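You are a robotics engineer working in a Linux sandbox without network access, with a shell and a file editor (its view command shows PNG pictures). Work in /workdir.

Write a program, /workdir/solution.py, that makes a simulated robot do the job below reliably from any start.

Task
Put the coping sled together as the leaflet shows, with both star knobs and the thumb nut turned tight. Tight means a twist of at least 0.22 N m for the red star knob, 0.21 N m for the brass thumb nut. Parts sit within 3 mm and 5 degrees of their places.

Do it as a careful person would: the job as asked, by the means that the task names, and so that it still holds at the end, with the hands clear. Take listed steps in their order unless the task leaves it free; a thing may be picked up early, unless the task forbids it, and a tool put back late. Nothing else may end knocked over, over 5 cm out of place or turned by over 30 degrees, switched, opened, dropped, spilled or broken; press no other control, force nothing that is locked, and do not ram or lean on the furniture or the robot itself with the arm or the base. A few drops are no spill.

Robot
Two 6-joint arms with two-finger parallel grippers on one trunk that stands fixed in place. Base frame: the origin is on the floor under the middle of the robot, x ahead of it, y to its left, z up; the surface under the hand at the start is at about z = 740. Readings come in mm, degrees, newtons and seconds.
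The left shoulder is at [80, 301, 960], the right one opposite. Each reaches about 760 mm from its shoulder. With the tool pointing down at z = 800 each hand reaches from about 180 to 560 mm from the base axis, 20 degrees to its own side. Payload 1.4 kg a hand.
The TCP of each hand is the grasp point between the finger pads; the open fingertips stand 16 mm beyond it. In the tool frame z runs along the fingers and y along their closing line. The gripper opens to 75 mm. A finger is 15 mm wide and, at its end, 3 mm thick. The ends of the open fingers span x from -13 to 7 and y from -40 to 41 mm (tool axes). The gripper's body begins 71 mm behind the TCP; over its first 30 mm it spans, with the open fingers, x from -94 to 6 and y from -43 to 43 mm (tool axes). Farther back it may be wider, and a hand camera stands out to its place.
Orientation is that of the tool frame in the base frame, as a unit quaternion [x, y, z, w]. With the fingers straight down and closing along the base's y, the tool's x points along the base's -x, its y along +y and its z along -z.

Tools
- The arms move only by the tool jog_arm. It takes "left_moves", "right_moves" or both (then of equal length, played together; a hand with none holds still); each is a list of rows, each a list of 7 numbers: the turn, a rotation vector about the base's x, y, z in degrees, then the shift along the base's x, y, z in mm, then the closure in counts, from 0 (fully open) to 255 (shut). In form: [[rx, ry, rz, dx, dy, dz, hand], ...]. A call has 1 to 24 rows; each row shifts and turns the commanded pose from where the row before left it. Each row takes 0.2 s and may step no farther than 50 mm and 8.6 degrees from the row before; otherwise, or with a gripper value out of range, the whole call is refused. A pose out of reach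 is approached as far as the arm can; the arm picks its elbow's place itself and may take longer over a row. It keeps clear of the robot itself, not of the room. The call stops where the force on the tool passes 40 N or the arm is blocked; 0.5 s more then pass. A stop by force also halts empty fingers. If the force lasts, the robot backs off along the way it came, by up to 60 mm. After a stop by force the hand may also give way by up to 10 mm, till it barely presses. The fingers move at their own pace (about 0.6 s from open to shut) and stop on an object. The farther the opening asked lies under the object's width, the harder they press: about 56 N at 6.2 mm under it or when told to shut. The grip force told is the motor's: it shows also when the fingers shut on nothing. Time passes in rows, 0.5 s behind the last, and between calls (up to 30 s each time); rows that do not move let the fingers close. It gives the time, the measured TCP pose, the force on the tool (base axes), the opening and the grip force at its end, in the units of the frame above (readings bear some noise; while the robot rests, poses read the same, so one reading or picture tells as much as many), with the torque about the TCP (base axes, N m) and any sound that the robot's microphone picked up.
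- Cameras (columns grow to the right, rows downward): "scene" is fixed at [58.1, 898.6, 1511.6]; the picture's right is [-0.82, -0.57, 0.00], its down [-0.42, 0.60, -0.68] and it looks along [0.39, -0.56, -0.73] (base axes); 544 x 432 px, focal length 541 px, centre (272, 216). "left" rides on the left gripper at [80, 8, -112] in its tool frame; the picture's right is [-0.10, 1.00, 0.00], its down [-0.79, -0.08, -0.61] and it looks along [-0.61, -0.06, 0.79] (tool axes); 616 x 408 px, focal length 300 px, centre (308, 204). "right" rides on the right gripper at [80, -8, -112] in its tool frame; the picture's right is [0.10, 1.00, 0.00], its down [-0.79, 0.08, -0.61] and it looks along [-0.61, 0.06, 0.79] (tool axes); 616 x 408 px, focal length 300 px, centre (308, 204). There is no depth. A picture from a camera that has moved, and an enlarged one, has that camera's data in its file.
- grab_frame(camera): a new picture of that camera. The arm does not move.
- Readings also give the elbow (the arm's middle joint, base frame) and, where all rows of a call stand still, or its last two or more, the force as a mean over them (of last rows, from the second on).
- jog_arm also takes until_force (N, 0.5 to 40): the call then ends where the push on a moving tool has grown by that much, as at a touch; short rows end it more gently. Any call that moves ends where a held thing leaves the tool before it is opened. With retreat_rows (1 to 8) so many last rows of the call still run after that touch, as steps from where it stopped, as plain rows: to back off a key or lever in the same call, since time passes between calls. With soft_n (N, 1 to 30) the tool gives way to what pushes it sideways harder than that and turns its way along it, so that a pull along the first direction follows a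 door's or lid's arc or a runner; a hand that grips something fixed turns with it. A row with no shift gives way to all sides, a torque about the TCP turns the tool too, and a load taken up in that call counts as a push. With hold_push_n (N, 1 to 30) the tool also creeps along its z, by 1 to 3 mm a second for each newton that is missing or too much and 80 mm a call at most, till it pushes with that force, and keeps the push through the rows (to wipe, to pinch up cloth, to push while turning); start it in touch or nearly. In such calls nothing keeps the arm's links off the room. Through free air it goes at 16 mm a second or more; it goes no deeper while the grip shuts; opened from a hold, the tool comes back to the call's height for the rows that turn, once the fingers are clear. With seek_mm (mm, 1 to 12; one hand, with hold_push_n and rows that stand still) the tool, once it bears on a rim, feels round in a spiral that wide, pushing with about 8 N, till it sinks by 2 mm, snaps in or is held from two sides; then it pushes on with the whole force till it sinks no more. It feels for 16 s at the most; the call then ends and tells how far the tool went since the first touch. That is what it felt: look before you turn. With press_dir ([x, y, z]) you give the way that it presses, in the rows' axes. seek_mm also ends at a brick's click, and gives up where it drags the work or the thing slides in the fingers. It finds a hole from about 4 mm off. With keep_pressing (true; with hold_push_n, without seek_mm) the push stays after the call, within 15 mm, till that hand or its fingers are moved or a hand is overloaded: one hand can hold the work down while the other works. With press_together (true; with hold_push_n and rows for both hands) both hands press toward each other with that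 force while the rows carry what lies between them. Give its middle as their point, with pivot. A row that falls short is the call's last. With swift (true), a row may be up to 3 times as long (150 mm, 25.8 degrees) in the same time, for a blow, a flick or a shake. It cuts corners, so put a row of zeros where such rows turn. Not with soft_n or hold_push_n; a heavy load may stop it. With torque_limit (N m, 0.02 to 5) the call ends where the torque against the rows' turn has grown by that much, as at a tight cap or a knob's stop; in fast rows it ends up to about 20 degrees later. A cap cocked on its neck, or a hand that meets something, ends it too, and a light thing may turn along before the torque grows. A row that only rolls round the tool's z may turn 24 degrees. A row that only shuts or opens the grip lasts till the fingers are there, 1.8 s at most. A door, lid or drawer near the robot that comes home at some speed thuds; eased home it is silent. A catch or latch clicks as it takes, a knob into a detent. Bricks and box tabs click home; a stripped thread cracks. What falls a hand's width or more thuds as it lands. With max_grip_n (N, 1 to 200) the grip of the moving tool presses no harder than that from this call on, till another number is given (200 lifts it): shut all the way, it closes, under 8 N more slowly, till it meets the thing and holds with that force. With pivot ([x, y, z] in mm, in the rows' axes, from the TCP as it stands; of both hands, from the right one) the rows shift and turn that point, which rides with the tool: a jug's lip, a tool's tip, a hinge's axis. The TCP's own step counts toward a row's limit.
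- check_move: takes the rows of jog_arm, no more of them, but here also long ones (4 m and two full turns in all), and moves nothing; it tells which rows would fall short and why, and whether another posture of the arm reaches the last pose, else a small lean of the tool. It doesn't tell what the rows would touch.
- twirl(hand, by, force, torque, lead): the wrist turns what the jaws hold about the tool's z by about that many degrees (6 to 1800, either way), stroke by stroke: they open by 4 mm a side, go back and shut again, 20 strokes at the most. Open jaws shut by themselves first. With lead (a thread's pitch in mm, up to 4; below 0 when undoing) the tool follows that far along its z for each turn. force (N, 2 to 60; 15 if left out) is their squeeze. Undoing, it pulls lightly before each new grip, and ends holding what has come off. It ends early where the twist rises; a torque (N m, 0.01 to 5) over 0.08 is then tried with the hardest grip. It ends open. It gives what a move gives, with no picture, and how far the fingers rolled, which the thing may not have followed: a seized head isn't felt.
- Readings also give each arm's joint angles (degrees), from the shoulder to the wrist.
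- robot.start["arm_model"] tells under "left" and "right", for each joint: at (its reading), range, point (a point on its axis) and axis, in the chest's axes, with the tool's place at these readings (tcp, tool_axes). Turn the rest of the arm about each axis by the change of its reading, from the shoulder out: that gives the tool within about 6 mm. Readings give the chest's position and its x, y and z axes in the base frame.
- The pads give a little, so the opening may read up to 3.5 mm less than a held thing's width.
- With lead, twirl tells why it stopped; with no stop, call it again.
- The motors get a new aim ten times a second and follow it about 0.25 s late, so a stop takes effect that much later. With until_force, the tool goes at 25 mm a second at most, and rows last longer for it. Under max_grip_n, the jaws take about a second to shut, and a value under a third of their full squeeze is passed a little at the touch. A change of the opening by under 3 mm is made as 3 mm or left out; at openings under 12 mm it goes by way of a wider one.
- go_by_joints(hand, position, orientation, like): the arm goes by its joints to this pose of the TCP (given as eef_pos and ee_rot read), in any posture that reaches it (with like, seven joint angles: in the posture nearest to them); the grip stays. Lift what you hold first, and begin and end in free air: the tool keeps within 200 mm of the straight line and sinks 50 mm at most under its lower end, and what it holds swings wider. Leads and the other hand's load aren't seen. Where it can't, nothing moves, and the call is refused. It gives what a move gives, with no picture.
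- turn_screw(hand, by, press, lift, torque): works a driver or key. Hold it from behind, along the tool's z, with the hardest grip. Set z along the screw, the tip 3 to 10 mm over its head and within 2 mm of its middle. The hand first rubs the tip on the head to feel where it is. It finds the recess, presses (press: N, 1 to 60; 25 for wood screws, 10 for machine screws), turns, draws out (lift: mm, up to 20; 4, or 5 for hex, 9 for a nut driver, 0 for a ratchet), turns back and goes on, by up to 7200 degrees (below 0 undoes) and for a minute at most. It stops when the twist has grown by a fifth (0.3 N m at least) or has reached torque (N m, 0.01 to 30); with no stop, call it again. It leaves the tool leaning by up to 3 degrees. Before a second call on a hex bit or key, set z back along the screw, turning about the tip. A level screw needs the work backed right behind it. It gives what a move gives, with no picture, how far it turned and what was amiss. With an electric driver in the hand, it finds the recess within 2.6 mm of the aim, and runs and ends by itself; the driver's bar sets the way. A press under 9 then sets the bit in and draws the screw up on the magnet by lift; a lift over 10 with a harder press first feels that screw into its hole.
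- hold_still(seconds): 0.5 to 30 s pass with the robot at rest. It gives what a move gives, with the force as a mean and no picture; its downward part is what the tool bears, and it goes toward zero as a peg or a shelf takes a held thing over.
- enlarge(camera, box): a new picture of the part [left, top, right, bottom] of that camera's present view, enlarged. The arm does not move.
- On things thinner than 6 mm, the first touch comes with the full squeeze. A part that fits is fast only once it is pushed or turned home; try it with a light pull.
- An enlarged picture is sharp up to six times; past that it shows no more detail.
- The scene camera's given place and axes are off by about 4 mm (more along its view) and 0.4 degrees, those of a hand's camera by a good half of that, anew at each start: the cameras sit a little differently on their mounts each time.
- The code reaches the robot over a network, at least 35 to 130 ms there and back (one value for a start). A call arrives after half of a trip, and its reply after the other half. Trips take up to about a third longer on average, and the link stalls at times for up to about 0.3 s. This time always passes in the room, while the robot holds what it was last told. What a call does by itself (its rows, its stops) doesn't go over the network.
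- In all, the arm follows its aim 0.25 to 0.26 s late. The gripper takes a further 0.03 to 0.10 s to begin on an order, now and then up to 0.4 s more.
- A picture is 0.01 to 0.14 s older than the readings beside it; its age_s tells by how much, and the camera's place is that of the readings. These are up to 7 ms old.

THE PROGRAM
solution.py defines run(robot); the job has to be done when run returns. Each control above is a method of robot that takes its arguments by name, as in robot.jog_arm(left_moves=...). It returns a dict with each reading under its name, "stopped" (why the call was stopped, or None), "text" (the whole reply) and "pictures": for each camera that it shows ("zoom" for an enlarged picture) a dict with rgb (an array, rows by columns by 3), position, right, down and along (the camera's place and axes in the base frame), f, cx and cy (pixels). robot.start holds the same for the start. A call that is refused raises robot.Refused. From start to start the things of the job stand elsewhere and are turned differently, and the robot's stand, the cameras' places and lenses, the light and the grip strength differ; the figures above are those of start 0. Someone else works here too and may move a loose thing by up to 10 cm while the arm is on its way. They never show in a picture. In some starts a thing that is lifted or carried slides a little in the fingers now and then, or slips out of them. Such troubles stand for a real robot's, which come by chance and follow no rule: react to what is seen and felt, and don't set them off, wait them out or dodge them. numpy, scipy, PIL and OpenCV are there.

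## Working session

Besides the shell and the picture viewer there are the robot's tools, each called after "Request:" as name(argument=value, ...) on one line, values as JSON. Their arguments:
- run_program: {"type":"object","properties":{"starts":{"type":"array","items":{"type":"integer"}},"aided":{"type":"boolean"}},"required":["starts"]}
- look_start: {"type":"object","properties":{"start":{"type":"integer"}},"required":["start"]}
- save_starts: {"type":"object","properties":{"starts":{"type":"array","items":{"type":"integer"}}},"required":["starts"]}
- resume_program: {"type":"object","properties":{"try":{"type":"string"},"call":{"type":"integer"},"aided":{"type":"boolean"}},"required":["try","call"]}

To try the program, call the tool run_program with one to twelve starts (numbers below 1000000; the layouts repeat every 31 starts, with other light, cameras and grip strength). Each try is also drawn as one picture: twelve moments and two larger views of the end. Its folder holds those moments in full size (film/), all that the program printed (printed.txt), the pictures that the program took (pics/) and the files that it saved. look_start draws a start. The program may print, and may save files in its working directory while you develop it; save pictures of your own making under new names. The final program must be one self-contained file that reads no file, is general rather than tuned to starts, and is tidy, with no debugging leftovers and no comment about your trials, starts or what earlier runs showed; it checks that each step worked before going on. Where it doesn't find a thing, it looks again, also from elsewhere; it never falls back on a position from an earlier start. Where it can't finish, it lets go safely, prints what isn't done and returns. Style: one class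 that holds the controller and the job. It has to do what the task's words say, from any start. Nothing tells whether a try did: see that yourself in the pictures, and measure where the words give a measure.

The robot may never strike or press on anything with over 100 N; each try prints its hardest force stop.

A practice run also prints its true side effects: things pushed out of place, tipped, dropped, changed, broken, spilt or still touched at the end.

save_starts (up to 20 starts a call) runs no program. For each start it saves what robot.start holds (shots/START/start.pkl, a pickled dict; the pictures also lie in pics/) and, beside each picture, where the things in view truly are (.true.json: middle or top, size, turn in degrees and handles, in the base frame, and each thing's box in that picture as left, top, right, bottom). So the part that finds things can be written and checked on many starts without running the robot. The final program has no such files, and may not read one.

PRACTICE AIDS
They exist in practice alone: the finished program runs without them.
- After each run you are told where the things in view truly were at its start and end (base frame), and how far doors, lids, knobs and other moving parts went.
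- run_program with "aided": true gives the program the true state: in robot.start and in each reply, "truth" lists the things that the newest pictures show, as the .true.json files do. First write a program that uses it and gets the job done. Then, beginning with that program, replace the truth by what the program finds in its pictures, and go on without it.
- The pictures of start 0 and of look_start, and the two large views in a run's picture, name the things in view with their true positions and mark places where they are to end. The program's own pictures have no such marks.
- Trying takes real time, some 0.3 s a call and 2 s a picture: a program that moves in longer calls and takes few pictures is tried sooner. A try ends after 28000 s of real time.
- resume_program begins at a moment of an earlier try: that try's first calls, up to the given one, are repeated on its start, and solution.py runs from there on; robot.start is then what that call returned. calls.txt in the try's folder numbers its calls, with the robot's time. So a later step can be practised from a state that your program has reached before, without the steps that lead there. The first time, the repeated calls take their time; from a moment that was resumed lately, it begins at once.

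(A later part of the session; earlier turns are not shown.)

```bash
cd /workdir; cat src/a_geom.py src/b_shape.py src/d_models.py
```

```text
"""Assembles the coping sled with two soft arms, guided by the cameras on the hands.

Lengths are in mm and angles in degrees; a pose is a 4 x 4 matrix.
"""
from contextlib import suppress
from itertools import product

import cv2
import numpy as np
from scipy import ndimage
from scipy.linalg import block_diag
from scipy.spatial import ConvexHull, cKDTree
from scipy.spatial.transform import Rotation

norm = np.linalg.norm
inv = np.linalg.inv
TABLE = 740.0


class Record:
    """A bundle of named values."""

    def __init__(self, **values):
        self.__dict__.update(values)


# ---------------------------------------------------------------- poses

def shift(x, y=None, z=0.0):
    pose = np.eye(4)
    pose[:3, 3] = x if y is None else (x, y, z)
    return pose


def turn(axis, angle):
    c, s = np.cos(np.radians(angle)), np.sin(np.radians(angle))
    i, j = {"x": (1, 2), "y": (2, 0), "z": (0, 1)}[axis]
    pose = np.eye(4)
    pose[i, i], pose[i, j], pose[j, i], pose[j, j] = c, -s, s, c
    return pose


def from_vector(v):
    """Pose of [rotation vector, shift]."""
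    pose = shift(v[3:])
    pose[:3, :3] = cv2.Rodrigues(np.radians(np.asarray(v[:3], float)))[0]
    return pose


def to_vector(pose):
    return np.r_[Rotation.from_matrix(pose[:3, :3]).as_rotvec(degrees=True), pose[:3, 3]]


def apply(pose, points):
    return np.asarray(points, float) @ pose[:3, :3].T + pose[:3, 3]


def gap(a, b):
    """The turn and the shift, in base axes, that take pose a to pose b."""
    return np.r_[to_vector(b @ inv(a))[:3], b[:3, 3] - a[:3, 3]]


def on_table(x, y, yaw=0.0, z=0.0):
    return shift(x, y, TABLE + z) @ turn("z", yaw)


def yaw_of(pose):
    return np.degrees(np.arctan2(pose[1, 0] - pose[0, 1], pose[0, 0] + pose[1, 1]))


def lean_of(pose):
    return np.degrees(np.arccos(np.clip(pose[2, 2], -1, 1)))


def levelled(pose):
    return shift(pose[:3, 3]) @ turn("z", yaw_of(pose))


def apart(a, b):
    """The distance between two poses along the table."""
    return norm(a[:2, 3] - b[:2, 3])


def wrap(angle, period=360.0):
    return (angle + period / 2) % period - period / 2


def unit(v):
    return v / np.maximum(norm(v, axis=-1, keepdims=True), 1e-9)


def between(a, b, share):
    """The pose that share of the way from a to b."""
    step = to_vector(inv(a) @ b)
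    return a @ from_vector(step * share)


# ---------------------------------------------------------------- arm kinematics

SIDE = {"left": 1, "right": -1}
DOWN = turn("y", 180)
WRIST_TO_TCP = np.array([44.0, 0.0, 166.3])
UPPER_ARM, FOREARM = 264.0, np.hypot(245.0, 60.0)
ELBOW_BEND = np.degrees(np.arctan2(60.0, 245.0))
JOINT_LOW = np.array([-110.0, -20, 24, -85, -80, -115])
JOINT_HIGH = np.array([110.0, 112, 160, 85, 80, 115])
LEAD_ROOM = np.array([2.5, 2.5, 0, 2.5, 2.5, 2.5])
BENT = 28.0  # with a straighter elbow, its friction reads as a force that may stop the robot
ASTRAY = 2.0  # a joint this far from where it should rest is blocked, or the robot has reset its command
FRICTION = np.array([0.42, 1.75, 0.95, 1.05, 1.05, 0.85])
STIFFNESS = np.array([1.1, 0.7, 0.6, 0.14, 0.14, 0.14])  # N m for each degree that a joint trails
# An arm's errors: six joint offsets, six joints' play, two sags, and the lean and shift of its root.
ERROR_MEAN = np.array([0, 0.8, 0, 0, 0, 0, 0.19, 0.08, 0.04, 0.11, 0.18, 0.11, 0.2, 1.3, 0, -1, 0, 0, 0])
ERROR_SPREAD = np.array([0.4, 0.5, 1.2, 2.5, 2.5, 3, *[0.04] * 6, 0.3, 0.4, 0.2, 0.3, 20, 20, 20])


def joint_frames(root, q):
    """Frames of the six joints (swing, shoulder, elbow, pitch, roll, spin) and of the tool."""
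    frames = [root @ turn("z", q[0])]
    for offset, axis, angle in (((20, 0, 0), "y", q[1]), ((0, 0, UPPER_ARM), "y", q[2] - 90),
                                ((245, 0, 60), "y", q[3] - 90), ((0, 0, -74), "x", q[4]),
                                ((0, 0, 0), "z", q[5])):
        frames.append(frames[-1] @ shift(*offset) @ turn(axis, angle))
    return frames + [frames[-1] @ DOWN @ shift(WRIST_TO_TCP)]


def forward(root, q):
    return joint_frames(root, q)[-1]


def inverse(root, pose):
    """Joint angles for a tool pose, elbow up; None beyond the arm's length."""
    pose = inv(root) @ pose
    wrist = apply(pose, -WRIST_TO_TCP)
    swing = np.degrees(np.arctan2(wrist[1], wrist[0]))
    m = turn("z", -swing) @ pose @ DOWN
    pitch = np.arctan2(m[0, 2], m[2, 2])
    roll, spin = np.degrees([np.arcsin(np.clip(-m[1, 2], -1, 1)), np.arctan2(m[1, 0], m[1, 1])])
    out, up = np.hypot(*wrist[:2]) - 20 + 74 * np.sin(pitch), wrist[2] + 74 * np.cos(pitch)
    cosine = (out ** 2 + up ** 2 - UPPER_ARM ** 2 - FOREARM ** 2) / (2 * UPPER_ARM * FOREARM)
    if abs(cosine) > 1:
        return None
    bend = np.arccos(cosine)
    lift = np.degrees(np.arctan2(out, up) - np.arctan2(FOREARM * np.sin(bend), UPPER_ARM + FOREARM * cosine))
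    elbow = np.degrees(bend) + ELBOW_BEND
    return np.array([swing, lift, elbow, np.degrees(pitch) + 180 - lift - elbow, roll, spin])


def jacobian(root, q):
    """The tool's turn (degrees) and shift (mm) in base axes for one degree of each joint."""
    frames = joint_frames(root, q)
    axes = np.array([frame[:3, axis] for frame, axis in zip(frames, (2, 1, 1, 1, 0, 2))])
    levers = frames[-1][:3, 3] - np.array([frame[:3, 3] for frame in frames[:6]])
    return np.vstack([axes.T, np.radians(np.cross(axes, levers)).T])


def tool_pose(point, yaw, tilt=0.0):
    """Fingers down at a point; tilt swings the fingertips forward, away from the camera."""
    return shift(point) @ turn("z", yaw) @ turn("y", -tilt) @ DOWN


def tool_reading(reply, hand):
    pose = shift(reply[hand + "_eef_pos"])
    pose[:3, :3] = Rotation.from_quat(reply[hand + "_ee_rot"]).as_matrix()
    return pose


def refine(root, q, pose, doubt=0.04):
    """Joint angles that agree best with both the rounded joint readings and the pose reading."""
    rates = jacobian(root, q) / 0.05
    return q + np.linalg.solve(rates.T @ rates + np.eye(6) / doubt ** 2, rates.T @ gap(forward(root, q), pose) / 0.05)


def weight_on_joints(q):
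    """How the arm's weight on the shoulder and on the wrist's pitch differs from the usual."""
    return np.sin(np.radians(q[1])) - 0.7, np.sin(np.radians(q[1] + q[2] + q[3])) - 0.26


def friction_scale(q):
    """The shoulder's friction grows with its load."""
    return np.array([1, 0.66 + 0.58 * np.sin(np.radians(q[1])), 1, 1, 1, 1])


def subdivided(path, step):
    """Joint angles along a path, at most a step apart."""
    return np.vstack([np.linspace(a, b, int(np.abs(b - a).max() / step) + 1, endpoint=False)
                      for a, b in zip(path, path[1:])] + [path[-1]])


def timed(root, path, pace):
    """Joint angles for each row along a path, with a gentle start and end."""
    path = subdivided(path, 8)
    poses = [forward(root, q) for q in path]
    steps = np.array([gap(a, b) for a, b in zip(poses, poses[1:])])
    needs = norm(steps[:, :3], axis=1) / 7.5, norm(steps[:, 3:], axis=1) / 42, np.abs(np.diff(path[:, 2])) / 9
    rows = np.r_[0, np.cumsum(np.max(needs, 0) + 1e-6)]
    count = int(rows[-1] / pace + min(2.5, 1 + 3 * rows[-1] / pace))
    speed = np.minimum(1, np.minimum(np.arange(count) + 1, count - np.arange(count) - 0.4) / 2.0)
    times = np.cumsum(speed) / speed.sum() * rows[-1]
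    return np.array([np.interp(times, rows, joint) for joint in path.T]).T


# ---------------------------------------------------------------- shapes

# Edges are: the outline of a coloured body, the rim of a coloured face, the rim of a hole, the outline of bare metal,
# and the edges of a tall face, which takes the colour of the table where it is seen nearly edge-on.
OUTLINE, FACE, HOLE, METAL, WALL = range(5)


def ring(radius, z, count=24, centre=(0.0, 0.0)):
    a = np.arange(count) * 2 * np.pi / count
    return np.c_[centre[0] + radius * np.cos(a), centre[1] + radius * np.sin(a), np.full(count, z)]


def solid(points):
    """A convex body, as its corners and its planes."""
    points = np.asarray(points, float)
    faces = ConvexHull(points)
    return Record(points=points[faces.vertices], planes=np.unique(faces.equations.round(4), axis=0))


def moved(bodies, pose):
    """Copies of convex bodies at a pose."""
    return [Record(points=apply(pose, body.points), planes=body.planes @ inv(pose)) for body in bodies]


def piece(edges=(), rings=(), solids=()):
    """Edges: point, tangent, the two faces' normals, group. Rings: centre, radius, normal, group."""
    return Record(edges=np.array(edges, float).reshape(-1, 13), rings=np.array(rings, float).reshape(-1, 7),
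                  solids=list(solids))


def join(*pieces):
    return piece(np.vstack([p.edges for p in pieces]), np.vstack([p.rings for p in pieces]),
                 [s for p in pieces for s in p.solids])


def line(a, b, normal_1, normal_2, step, group):
    count = int(norm(b - a) / step + 0.3)
    return [[*(a + (b - a) * (i + 0.5) / count), *unit(b - a), *normal_1, *normal_2, group] for i in range(count)]


def circle(centre, radius, z, normal_1, normal_2, group, count=48):
    """The two normals are given as (radial, upward)."""
    rows = []
    for c, s, _ in ring(1, 0, count):
        normals = [unit(np.array([n[0] * c, n[0] * s, n[1]])) for n in (normal_1, normal_2)]
        rows.append([centre[0] + radius * c, centre[1] + radius * s, z, -s, c, 0, *normals[0], *normals[1], group])
    return rows


def hull(points, step=2.5, group=OUTLINE):
    """A convex body with flat faces."""
    points, edges = np.array(points, float), []
    faces = ConvexHull(points)
    for i, corners in enumerate(faces.simplices):
        for k, j in enumerate(faces.neighbors[i]):
            if j > i and norm(faces.equations[i] - faces.equations[j]) > 1e-3:
                edges += line(*points[np.delete(corners, k)], *faces.equations[[i, j], :3], step, group)
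    return piece(edges, solids=[solid(points)])


def block(x, y, z, chamfer=0.0, step=2.5, group=OUTLINE):
    """A box between the limits x, y and z."""
    corners = np.array([(a, b, c) for a in x for b in y for c in z], float)
    inward = np.sign(corners.mean(0) - corners) * chamfer
    return hull(np.vstack([corners + inward * (1 - axis) for axis in np.eye(3)]), step, group)


def lathe(profile, centre=(0.0, 0.0), group=OUTLINE, count=48, step=1.5, splits=()):
    """A round body from its (radius, z) profile, bottom to top; convex between the split indices."""
    profile = np.array(profile, float)
    slopes = np.diff(profile, axis=0)
    normals = np.vstack([[0, -1], unit(np.c_[slopes[:, 1], -slopes[:, 0]]), [0, 1]])
    edges, rings = [], []
    for i, (radius, z) in enumerate(profile):
        if normals[i, 0] * normals[i + 1, 1] - normals[i, 1] * normals[i + 1, 0] > 0:
            edges += circle(centre, radius, z, normals[i], normals[i + 1], group, count)
    for start, slope, normal in zip(profile, slopes, normals[1:]):
        n = int(norm(slope) / step)
        for radius, z in start + np.outer((np.arange(n) + 0.5) / max(n, 1), slope):
            rings.append([*centre, z, radius, *normal, group])
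    cuts = [0, *splits, len(profile) - 1]
    solids = [solid(np.vstack([ring(r, z, 16, centre) for r, z in profile[a:b + 1]])) for a, b in zip(cuts, cuts[1:])]
    return piece(edges, rings, solids)


def holes(centres, radius, z, count=24):
    return piece([row for centre in centres for row in circle(centre, radius, z, (0, 1), (-1, 0), HOLE, count)])


def star(profile, depth, lobes=5, count=100):
    """A body whose (radius, z) profile swells and shrinks by a depth from lobe to lobe."""
    profile, a = np.array(profile, float), np.arange(count) * 2 * np.pi / count
    slopes = np.diff(profile, axis=0)
    normals = np.vstack([[0, -1], unit(np.c_[slopes[:, 1], -slopes[:, 0]]), [0, 1]])
    levels = [ring(radius + depth * np.cos(lobes * a), z, count) for radius, z in profile]
    edges = []
    for points, below, above in zip(levels, normals, normals[1:]):
        along = unit(np.roll(points, -1, 0) - np.roll(points, 1, 0))
        out = np.cross(along, (0, 0, 1))
        edges.append(np.c_[points, along, out * below[0] + (0, 0, below[1]), out * above[0] + (0, 0, above[1]),
                           np.full(count, OUTLINE)])
    axis = [(0, 0, profile[0, 1]), (0, 0, profile[-1, 1])]
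    span = np.arange(-count // lobes // 2, count // lobes // 2 + 1, 2)
    return piece(np.vstack(edges), solids=[solid(np.vstack([axis] + [level[span + k] for level in levels]))
                                           for k in range(0, count, count // lobes)])


def skin(bodies, step=4.0):
    """Points spread over the faces of convex bodies."""
    points = []
    for body in bodies:
        for a, b, c in body.points[ConvexHull(body.points).simplices]:
            n = int(max(norm(b - a), norm(c - a), norm(c - b)) / step) + 1
            i, j = np.triu_indices(n + 1)
            points.append(a + np.outer(i, b - c) / n + np.outer(j, c - a) / n)
    points = np.vstack(points)
    return points[np.unique((points / step).round(), axis=0, return_index=True)[1]]


def distance(points, bodies, limit=40.0):
    """How near some points come to convex bodies, up to a limit; negative inside them."""
    for body in bodies:
        near = points[((points > body.points.min(0) - limit) & (points < body.points.max(0) + limit)).all(1)]
        if len(near):
            limit = min(limit, (near @ body.planes[:, :3].T + body.planes[:, 3]).max(1).min())
    return limit


# ---------------------------------------------------------------- the hand and the things of the job

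# Limits of log(red / green), log(green / blue) and log(brightest), all relative to the table's wood.
COLOURS = {
    "wood": ((-0.05, 0.06), (-0.07, 0.09), (-0.9, 0.6)),
    "woody": ((-0.05, 0.16), (-0.08, 0.3), (-1.2, 1)),
    "green": ((-2, -0.22), (-0.3, 0.3), (-2.2, 0.1)),
    "dark": ((-0.35, 0.12), (-0.75, 0.02), (-4, -0.62)),
    "shade": ((-2, 0.1), (-0.7, 0.4), (-4, -0.85)),
    "white": ((-0.2, -0.04), (-0.35, -0.1), (-0.6, 1)),
    "cherry": ((0.27, 0.55), (0.02, 0.36), (-1.4, 0.4)),
    "orange": ((0.35, 1.5), (0.33, 3), (-1.4, 0.7)),
    "warm": ((0.16, 1.5), (-0.25, 3), (-2, 0.7)),
    "red": ((0.5, 3), (-0.45, 0.2), (-2, 0.3)),
    "blue": ((-3, -0.28), (-3, -0.42), (-2.2, 0.5)),
    "slate": ((-0.6, -0.08), (-0.6, -0.08), (-2.5, -0.2)),
    "walnut": ((0.1, 0.38), (-0.17, 0.22), (-2.2, -0.55)),
    "brass": ((-0.02, 0.38), (0.28, 3), (-1.8, 0.8)),
    "steel": ((-0.25, -0.04), (-0.42, -0.12), (-1.4, 0.6)),
}


def finger(side):
    """A finger's two blades, with its inner face at y = 0."""
    tip = [(x, y, 15) for x in (6, -6.3) for y in (0, 2.7)]
    waist = [(x, y, -11) for x in (6, -26) for y in (0, 7.25)]
    root = [(x, y, z) for x, z in ((6, -51), (6, -67), (-57, -49), (-57, -67)) for y in (2.5, 23.8)]
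    return np.array(tip + waist) * (1, side, 1), np.array(waist + root) * (1, side, 1)


OPEN_FINGERS = join(*[hull(blade + (0, side * 37.5, 0), 1.5) for side in (1, -1) for blade in finger(side)])
FINGERS = {side: [solid(blade) for blade in finger(side)]
           + block((-94, -57), sorted((0, side * 22)), (-67, -47)).solids for side in (1, -1)}
HOUSING = block((-94, 8), (-48, 48), (-101, -57)).solids
WRIST = block((-82, -6), (-38, 38), (-205, -100)).solids + block((-10, 90), (-14, 14), (-134, -116)).solids + [
    solid([(x, y, z) for x, z in ((91, -103.5), (107.5, -124.8), (85.4, -141.8), (69, -120.5)) for y in (-23, 23)])]


def hand_solids(opening):
    return HOUSING + [body for side in (1, -1) for body in moved(FINGERS[side], shift(0, side * opening / 2))]


def stud(x, y, top):
    tip = lathe([(4, top - 16), (4, top - 1.9), (3.05, top)], (x, y), METAL, 16, 2.2)
    return join(piece(tip.edges[np.abs(tip.edges[:, 2] - top + 2) < 1], tip.rings), holes([(x, y)], 3.05, top, 16),
                piece(solids=lathe([(4, 12), (4, top - 2), (3, top)], (x, y)).solids))


def pin(x, y):
    tip = lathe([(3, 12), (3, PIN_TOP - 1.2), (1.85, PIN_TOP)], (x, y), METAL, 12, 99)
    return join(piece(tip.edges[tip.edges[:, 2] == PIN_TOP], solids=tip.solids), holes([(x, y)], 3, PIN_TOP - 1.2, 12))


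STUDS = {"A": (-95, -12, 74.8), "B": (0, -12, 74.8), "C": (78, -20, 95.2)}
PINS, PIN_TOP = [(-95, -50), (-95, 26), (0, -50), (0, 26), (-60, 60), (60, 60)], 24.0
LETTERING = np.array([[(x, y, 12) for x in np.arange(40, 112, 1.5)] for y in (-66, -64, -62, -60)])
BASE = join(block((-125, 125), (-75, 75), (0, 12), step=4), *[stud(*s) for s in STUDS.values()], *[pin(*p) for p in PINS])
BASE_SKIN = skin(BASE.solids)
PEG_HEIGHT = 17.0
BOARD_SKIN = skin(join(block((-55, 55), (-22, 22), (0, 10)),
                       *[lathe([(8, 10), (8, PEG_HEIGHT - 1)], (x, 0)) for x in (-30, 30)]).solids)
TRUNK_SKIN = skin(block((100, 166), (-440, 440), (60, 118)).solids, 12)
LEAFLET_SKIN = skin([solid([(x, y, z) for x in (-210, 210) for y, z in ((0, 0), (130, 266), (193, 0))])], 12)


def kind(name, colour, shape, period, width, tips, pinch, place=0.0, lead=0.0, rim=None):
    """A sort of part, which looks the same after a turn by period (0: by any turn).

    It is that wide between the fingers. They close along its y on y = place, lead mm short of its middle,
    with their tips and the middle of their touch at those heights. Rim is its colour seen at a slant.
    """
    span = np.abs(shape.edges[shape.edges[:, 12] == HOLE, 0]).max(initial=0) * (period > 100)
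    extent = np.ptp(np.vstack([body.points for body in shape.solids]), axis=0)
    return Record(name=name, colour=colour, rim=rim or colour, shape=shape, period=period, width=width, tips=tips,
                  pinch=pinch, place=place, lead=lead, skin=skin(shape.solids), height=extent[2],
                  span=span, radius=norm(extent) / 2, area=np.sort(extent)[1:].prod())


GUARD = kind("chip guard", "orange", join(
    block((-85, 85), (-10.65, 9), (0, 5.7)), block((-85, 85), (8.6, 14.15), (0, 41.8), group=WALL),
    holes([(-60, 0), (60, 0)], 3.55, 5.7)), 360, 6, 20, 31, place=11.4, lead=20, rim="warm")
FENCE = kind("fence block", "cherry", join(
    block((-54, 54), (-13, 13), (0, 18), 0.35), holes([(0, 0)], 4.6, 18), holes([(-38, 0), (38, 0)], 3.5, 18)),
    180, 26, 3, 11, rim="warm")
SPACER = kind("spacer", "dark", join(
    lathe([(9.5, 0), (10, 0.5), (10, 13.5), (9.5, 14)]), holes([(0, 0)], 4.55, 14)), 0, 20, 2.5, 8, rim="shade")
BAR = kind("clamp bar", "blue", join(
    block((-66, 66), (-15, 15), (0, 10), 0.25), holes([(-47.5, 0), (47.5, 0)], 4.7, 10)), 180, 30, 2, 6,
    rim="blue slate")
WASHER = kind("washer", "steel", join(
    lathe([(13.5, 0), (14, 0.5), (14, 4.5), (13.5, 5)], group=METAL), holes([(0, 0)], 4.5, 5),
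    piece(circle((0, 0), 13.8, 4.8, (0, 1), (1, 0), FACE))), 0, 28, -2, 2.5)
KNOB = kind("star knob", "red", join(
    star([(16.8, 10.1), (18.4, 12), (18.4, 21), (16.8, 23.1)], 2.5), lathe([(10.2, 0), (10.2, 10.1)])), 72, 37.5, 10, 17)
GRIP = kind("walnut grip", "walnut", join(
    lathe([(17.8, 0), (17.8, 5.1), (13.5, 12.4), (16.4, 30), (16.45, 57.8), (12.6, 70)], splits=(2,)),
    holes([(0, 0)], 4.55, 70)), 0, 33, 33, 45)
NUT = kind("thumb nut", "brass", join(
    lathe([(14, 6.3), (14.5, 6.8), (14.5, 14.3), (13.6, 15.7)]), lathe([(8.7, 0), (8.7, 6.3)]), holes([(0, 0)], 4.35, 15.7)),
    0, 28.6, 4.5, 10.5)
STUD = kind("stud", "steel", lathe([(4, 12), (4, STUDS["B"][2])]), 0, 8, 30, 42)
KINDS = (GUARD, FENCE, SPACER, BAR, WASHER, KNOB, GRIP, NUT)

# The leaflet's order: each part's kind and its seat on the base.
STEPS = [(GUARD, shift(0, 60, 12)),
         *[(FENCE, shift(x, -12, 12) @ turn("z", 90)) for x in (-95, 0)],
         *[(SPACER, shift(x, -12, 30)) for x in (-95, 0)],
         (BAR, shift(-47.5, -12, 44)),
         *[(WASHER, shift(x, -12, 54)) for x in (-95, 0)],
         *[(KNOB, shift(x, -12, 59)) for x in (-95, 0)],
         (GRIP, shift(78, -20, 12)),
         (NUT, shift(78, -20, 82))]
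SLED_SKIN = np.vstack([BASE_SKIN] + [apply(seat, kind.skin) for kind, seat in STEPS])

THREADED, PITCH = (KNOB, NUT), 1.25
TIGHT = 0.38  # N m, a good margin over what is asked
BEARING = 9.0  # N, with which the hand holds the base down while it tightens
NEAR_SEAT = 3.0
HOVER, ROOM = 50.0, 24.0
TILTS = {15: 0.0, 5: 1.5, 25: 0.7, 35: 2.5, 45: 5.0}  # each with the cost of using it
STRETCHES = {50: 7.0, 55: 9.0, 60: 11.0, 65: 13.0, 70: 15.0}
RELAY_COST = 4.0
FAILED_NEAR = np.array([15, 15, 15, 25, 25, 25])  # tool poses this near to one that has failed cost more
# Where the hands look from: swing and reach from the shoulder, height, yaw and tilt; mirrored for the right arm.
STATIONS = ((30, 300, 250, 30, 0), (25, 420, 200, 10, 5), (-10, 300, 250, -10, 0), (-15, 430, 190, -40, 10),
            (-45, 380, 220, -20, 0), (-40, 420, 200, -75, 0), (5, 200, 250, 30, -10))
MORE_STATIONS = ((50, 380, 220, 50, 5), (5, 500, 190, 5, 20), (-30, 500, 190, -30, 20), (10, 330, 170, 70, 0),
                 (-25, 280, 200, -90, -10))


def tips_at(kind, tilt):
    """How high the fingertips take a part: higher than usual where the camera would touch the table."""
    t = np.radians(tilt)
    return max(kind.tips, 101.5 * np.sin(t) - 140.3 * np.cos(t) + 7)


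def grasp_on(kind, heading, tilt):
    """The tool's pose in a part's frame."""
    t = np.radians(tilt)
    height = tips_at(kind, tilt) + 15.5 * np.cos(t) + 6 * np.sin(t)
    back = kind.lead + (10 if tilt in STRETCHES else (height - kind.pinch) * np.tan(t))
    return shift(0, kind.place, height) @ turn("z", heading) @ tool_pose((-back, 0, 0), 0, tilt)


def swung(kind, heading, skew):
    """How a part swings round when the fingers shut on it askew."""
    pivot = shift(0, kind.place) @ turn("z", heading) @ shift(-kind.lead, 0)
    return pivot @ turn("z", skew) @ inv(pivot)


def opening_for(kind, skew=0):
    return min(kind.width + 16 + 0.8 * abs(skew), 71)


def fits_between(kind, opening):
    """Whether shut fingers read the opening that they have on that kind of part."""
    return abs(opening + 1.5 - kind.width) < 4


def hover_over(kind, tool):
    """Where the tool waits before a grasp, so that its camera has the whole part in view."""
    slant = max(180 - lean_of(tool) - 28, 0)
    back = unit(tool[:3, 0] * (1, 1, 0)) * max(0.4 * kind.radius * (kind.period > 100), slant)
    return shift(back + (0, 0, HOVER - 0.4 * slant)) @ tool


def nearest_twin(kind, pose, other, seated=False):
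    """Of the turns of a part about its axis that look the same, or sit the same, the one nearest to another pose."""
    angle = yaw_of(inv(pose) @ other)
    return pose @ turn("z", angle - (wrap(angle, kind.period) if kind.period > 100 * seated else 0))


def entries(seat):
    """The heights over its seat at which a part meets the tips of its studs and of its pins."""
    tips = [top for x, y, top in STUDS.values() if abs(y - seat[1, 3]) < 1 and abs(x - seat[0, 3]) < 50][:1]
    return [top - seat[2, 3] for top in tips + [PIN_TOP] * int(seat[2, 3] < PIN_TOP and seat[0, 3] < 50)]


def footprint(x, y):
    """Points that cover a rectangle with those half sizes."""
    return np.array([(a, b, 0) for a in np.linspace(-x, x, int(x / 5)) for b in np.linspace(-y, y, int(y / 5))])


def strain(span):
    """The cost of fine work that far from the shoulder."""
    return np.maximum(span - 490, 0) / 12


def cheapest(ways):
    return min(ways, key=lambda way: way.cost, default=Record(cost=np.inf))


def least(options):
    return min((cost for cost, _, _ in options.values()), default=40)


def link(starts, ends, part, target):
    """The cheapest carry that takes a part with one set of options and leaves it at a target with another."""
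    return cheapest(Record(part=part, cost=cost + ends[key][0], hand=key[0], tilt=key[1], heading=heading, skew=skew,
                           seated=False, target=target @ turn("z", ends[key][1] - heading))
                    for key, (cost, heading, skew) in starts.items() if key in ends)


def closure_for(opening):
    return int(np.clip(255 * (1 - opening / 75), 0, 255))
```

```bash
cd /workdir; cat src/m_motion.py
```

```text
class SledBuilder:
    """The controller of both arms and the job that they do."""

    def __init__(self, robot):
        self.robot = robot
        self.arms = {}
        for i, (hand, side) in enumerate(SIDE.items()):
            lens = read_picture(robot.start["pictures"][hand])
            mount = inv(tool_reading(robot.start, hand)) @ lens.pose
            self.arms[hand] = Record(
                name=hand, root=shift(60, side * 300, 960), lens=lens, told_mount=mount, mount=mount,
                wood=wood_colour([lens]), closure=0, held=None, parked=False, way=np.zeros(6),
                friction=np.c_[np.zeros(6), FRICTION], doubt=np.tile(np.eye(2) * 0.09, (6, 1, 1)),
                errors=3 + len(ERROR_MEAN) * i + np.arange(len(ERROR_MEAN)))
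        self.parts = [Record(kind=kind, pose=None, level=0.0, spread=None, in_camera=None, mounted=False, seat=None, moves=0)
                      for kind, _ in STEPS]
        self.base, self.table, self.fixtures = False, None, {"trunk": (on_table(0, 0), TRUNK_SKIN)}
        self.steps, self.failed = list(STEPS), []
        self.read(robot.start)
        self.state = np.r_[np.zeros(3), ERROR_MEAN, ERROR_MEAN]
        self.covariance = np.diag(np.r_[60, 60, 10, ERROR_SPREAD, ERROR_SPREAD] ** 2)
        for arm in self.arms.values():
            self.trust_start(arm)

    # ------------------------------------------------------------ readings and their errors

    def read(self, reply):
        for hand, arm in self.arms.items():
            j, s = reply[hand + "_joint angles"], SIDE[hand]
            arm.q = refine(arm.root, [-s * j[0], j[1], j[3], j[4], s * (j[5] - 90), s * j[6]], tool_reading(reply, hand))
            arm.width = reply[hand + "_width"]
            arm.force = np.array(reply[hand + "_contact_force"])
        return reply

    def correction(self, arm, q, way, state=None):
        """What the links' true angles have beyond the motors' readings: offset, play and sag."""
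        errors = (self.state if state is None else state)[arm.errors]
        load = weight_on_joints(q)
        return errors[:6] - errors[6:12] * way + np.array([0, errors[12] * load[0], 0, errors[13] * load[1], 0, 0])

    def root(self, arm, state=None):
        errors = (self.state if state is None else state)[arm.errors]
        return arm.root @ from_vector(np.r_[errors[14:16], 0, errors[16:]])

    def true_pose(self, arm, q, way, state=None):
        return forward(self.root(arm, state), q + self.correction(arm, q, way, state))

    def angles(self, arm):
        return arm.q + self.correction(arm, arm.q, arm.way)

    def tool(self, arm):
        return self.true_pose(arm, arm.q, arm.way)

    def rates(self, arm, function):
        """How a function of the state changes with the base's pose and with an arm's errors."""
        here = function(self.state)
        rates = np.zeros((len(here), len(self.state)))
        for i in (0, 1, 2, *arm.errors):
            rates[:, i] = (function(self.state + 0.01 * np.eye(len(self.state))[i]) - here) / 0.01
        return rates

    def update(self, rates, surprise, spread, left):
        """Corrects the state by a measurement that had that spread beforehand and has that much left."""
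        gain = self.covariance @ rates.T @ inv(spread)
        self.state = self.state + gain @ surprise
        self.covariance = self.covariance - gain @ (spread - left) @ gain.T

    def trust_start(self, arm):
        """In its start posture an arm's grasp point is close to where it is read."""
        def miss(state):
            return gap(forward(arm.root, arm.q), self.true_pose(arm, arm.q, arm.way, state))[3:]

        rates = self.rates(arm, miss)
        self.update(rates, -miss(self.state), rates @ self.covariance @ rates.T + np.eye(3) * 2 ** 2, 0)

    def solve(self, arm, pose):
        """True joint angles for a tool pose, or None where the motors cannot get there."""
        angles = inverse(self.root(arm), pose)
        return angles if angles is not None and self.room_in_joints(arm, angles) > 0 else None

    def room_in_joints(self, arm, angles):
        q = angles - self.state[arm.errors[:6]]
        return np.minimum(q - JOINT_LOW, JOINT_HIGH - q).min()

    # ------------------------------------------------------------ motion

    def take_over(self, arm):
        """Makes the robot's commanded pose a known one: the pose that is read."""
        pose, q, s = forward(arm.root, arm.q), arm.q, SIDE[arm.name]
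        arm.command = q.copy()
        with suppress(self.robot.Refused):
            self.read(self.robot.go_by_joints(
                hand=arm.name, position=pose[:3, 3].tolist(),
                orientation=Rotation.from_matrix(pose[:3, :3]).as_quat().tolist(),
                like=[float(a) for a in (-s * q[0], q[1], 0, q[2], q[3], 90 + s * q[4], s * q[5])]))

    def play(self, arm, commands, hold=0, **options):
        """Sends joint commands as rows; tells whether they all ran."""
        rows, scale = [], 3 if options.get("swift") else 1
        for command in commands:
            start = arm.command
            step = gap(forward(arm.root, start), forward(arm.root, command))
            count = int(max(norm(step[:3]) / 8.2, norm(step[3:]) / 47) / scale) + 1
            poses = [forward(arm.root, q) for q in np.linspace(start, command, count + 1)]
            rows += [[*map(float, gap(a, b)), arm.closure] for a, b in zip(poses, poses[1:])]
            arm.command = command
        rows += [[0.0] * 6 + [arm.closure]] * hold
        for i in range(0, len(rows), 24):
            reply = self.read(self.robot.jog_arm(**{arm.name + "_moves": rows[i:i + 24]}, **options))
            dropped = arm.held and arm.width < arm.held.kind.width / 2
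            if dropped or reply["stopped"] or "out of reach" in reply["text"]:
                self.take_over(arm)
                if dropped:
                    raise InterruptedError(f"the {arm.held.kind.name} has slipped out")
                return False
        return True

    def drive(self, arm, path, pace=1.0, hold=1, free=True, bearing=0.0, **options):
        """Follows true joint angles, bearing down with so many N.

        Each motor is led by as much as its friction takes; idle ones are left slack.
        """
        before, here, way = arm.q, self.angles(arm), np.zeros(6)
        commands, command, travel = [], arm.q + self.trail(arm, arm.q, 0, bearing), np.zeros(6)
        for angles in timed(arm.root, [here, *path], pace):
            moving = np.abs(angles - here) > 0.04
            travel = np.where(moving & (np.sign(angles - here) != way), 0, travel) + np.abs(angles - here) * moving
            way, here = np.where(moving, np.sign(angles - here), way), np.where(moving, angles, here)
            led = here - self.correction(arm, here, way) + self.trail(arm, here, way, bearing)
            command = np.where(moving, led, command).clip(JOINT_LOW - LEAD_ROOM, JOINT_HIGH + LEAD_ROOM)
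            commands.append(command)
        done = self.play(arm, commands, hold, **options)
        change = arm.q - before
        arm.way = np.where(travel > 1, way, (arm.way + change / ERROR_MEAN[6:12]).clip(-1, 1))
        self.age_calibration(arm, np.abs(change))
        if done and free:
            astray = np.abs(arm.command - arm.q - self.trail(arm, arm.q, way, 0))[way != 0].max(initial=0) > ASTRAY
            self.learn_friction(arm, np.abs(change), way)
            if astray:
                self.take_over(arm)
        return done

    @staticmethod
    def trail(arm, q, way, bearing):
        """How far the joints stay behind their commands when they slide that way and the hand bears down."""
        loaded = -bearing * np.degrees(jacobian(arm.root, q)[5]) / 1000 / STIFFNESS if bearing else 0
        return loaded + arm.friction[:, 0] + arm.friction[:, 1] * friction_scale(q) * way

    def learn_friction(self, arm, change, way):
        """Updates each joint's bias and friction from how far it rests behind its command."""
        for j in np.flatnonzero(way):
            doubt = arm.doubt[j] + np.eye(2) * (0.05 ** 2 + min(change[j] * 0.008, 0.15) ** 2)
            h = np.array([1, way[j] * friction_scale(arm.q)[j]])
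            gain = doubt @ h / (h @ doubt @ h + (0.17 if change[j] > 0.08 else 0.05) ** 2)
            arm.friction[j] += gain * np.clip(arm.command[j] - arm.q[j] - h @ arm.friction[j], -0.7, 0.7)
            arm.friction[j] = arm.friction[j].clip((-1.5, 0.15), (1.5, 3.0))
            arm.doubt[j] = doubt - np.outer(gain, h @ doubt)

    def age_calibration(self, arm, moved):
        offsets = arm.errors[:6]
        self.covariance[offsets, offsets] += np.minimum(0.02 + 0.003 * moved, 0.08) ** 2

    def fingers(self, arm, opening):
        """Opens to that many mm, or shuts."""
        arm.closure = closure_for(opening)
        for _ in range(3):
            if self.play(arm, [], hold=1 if opening else 2):
                break
```

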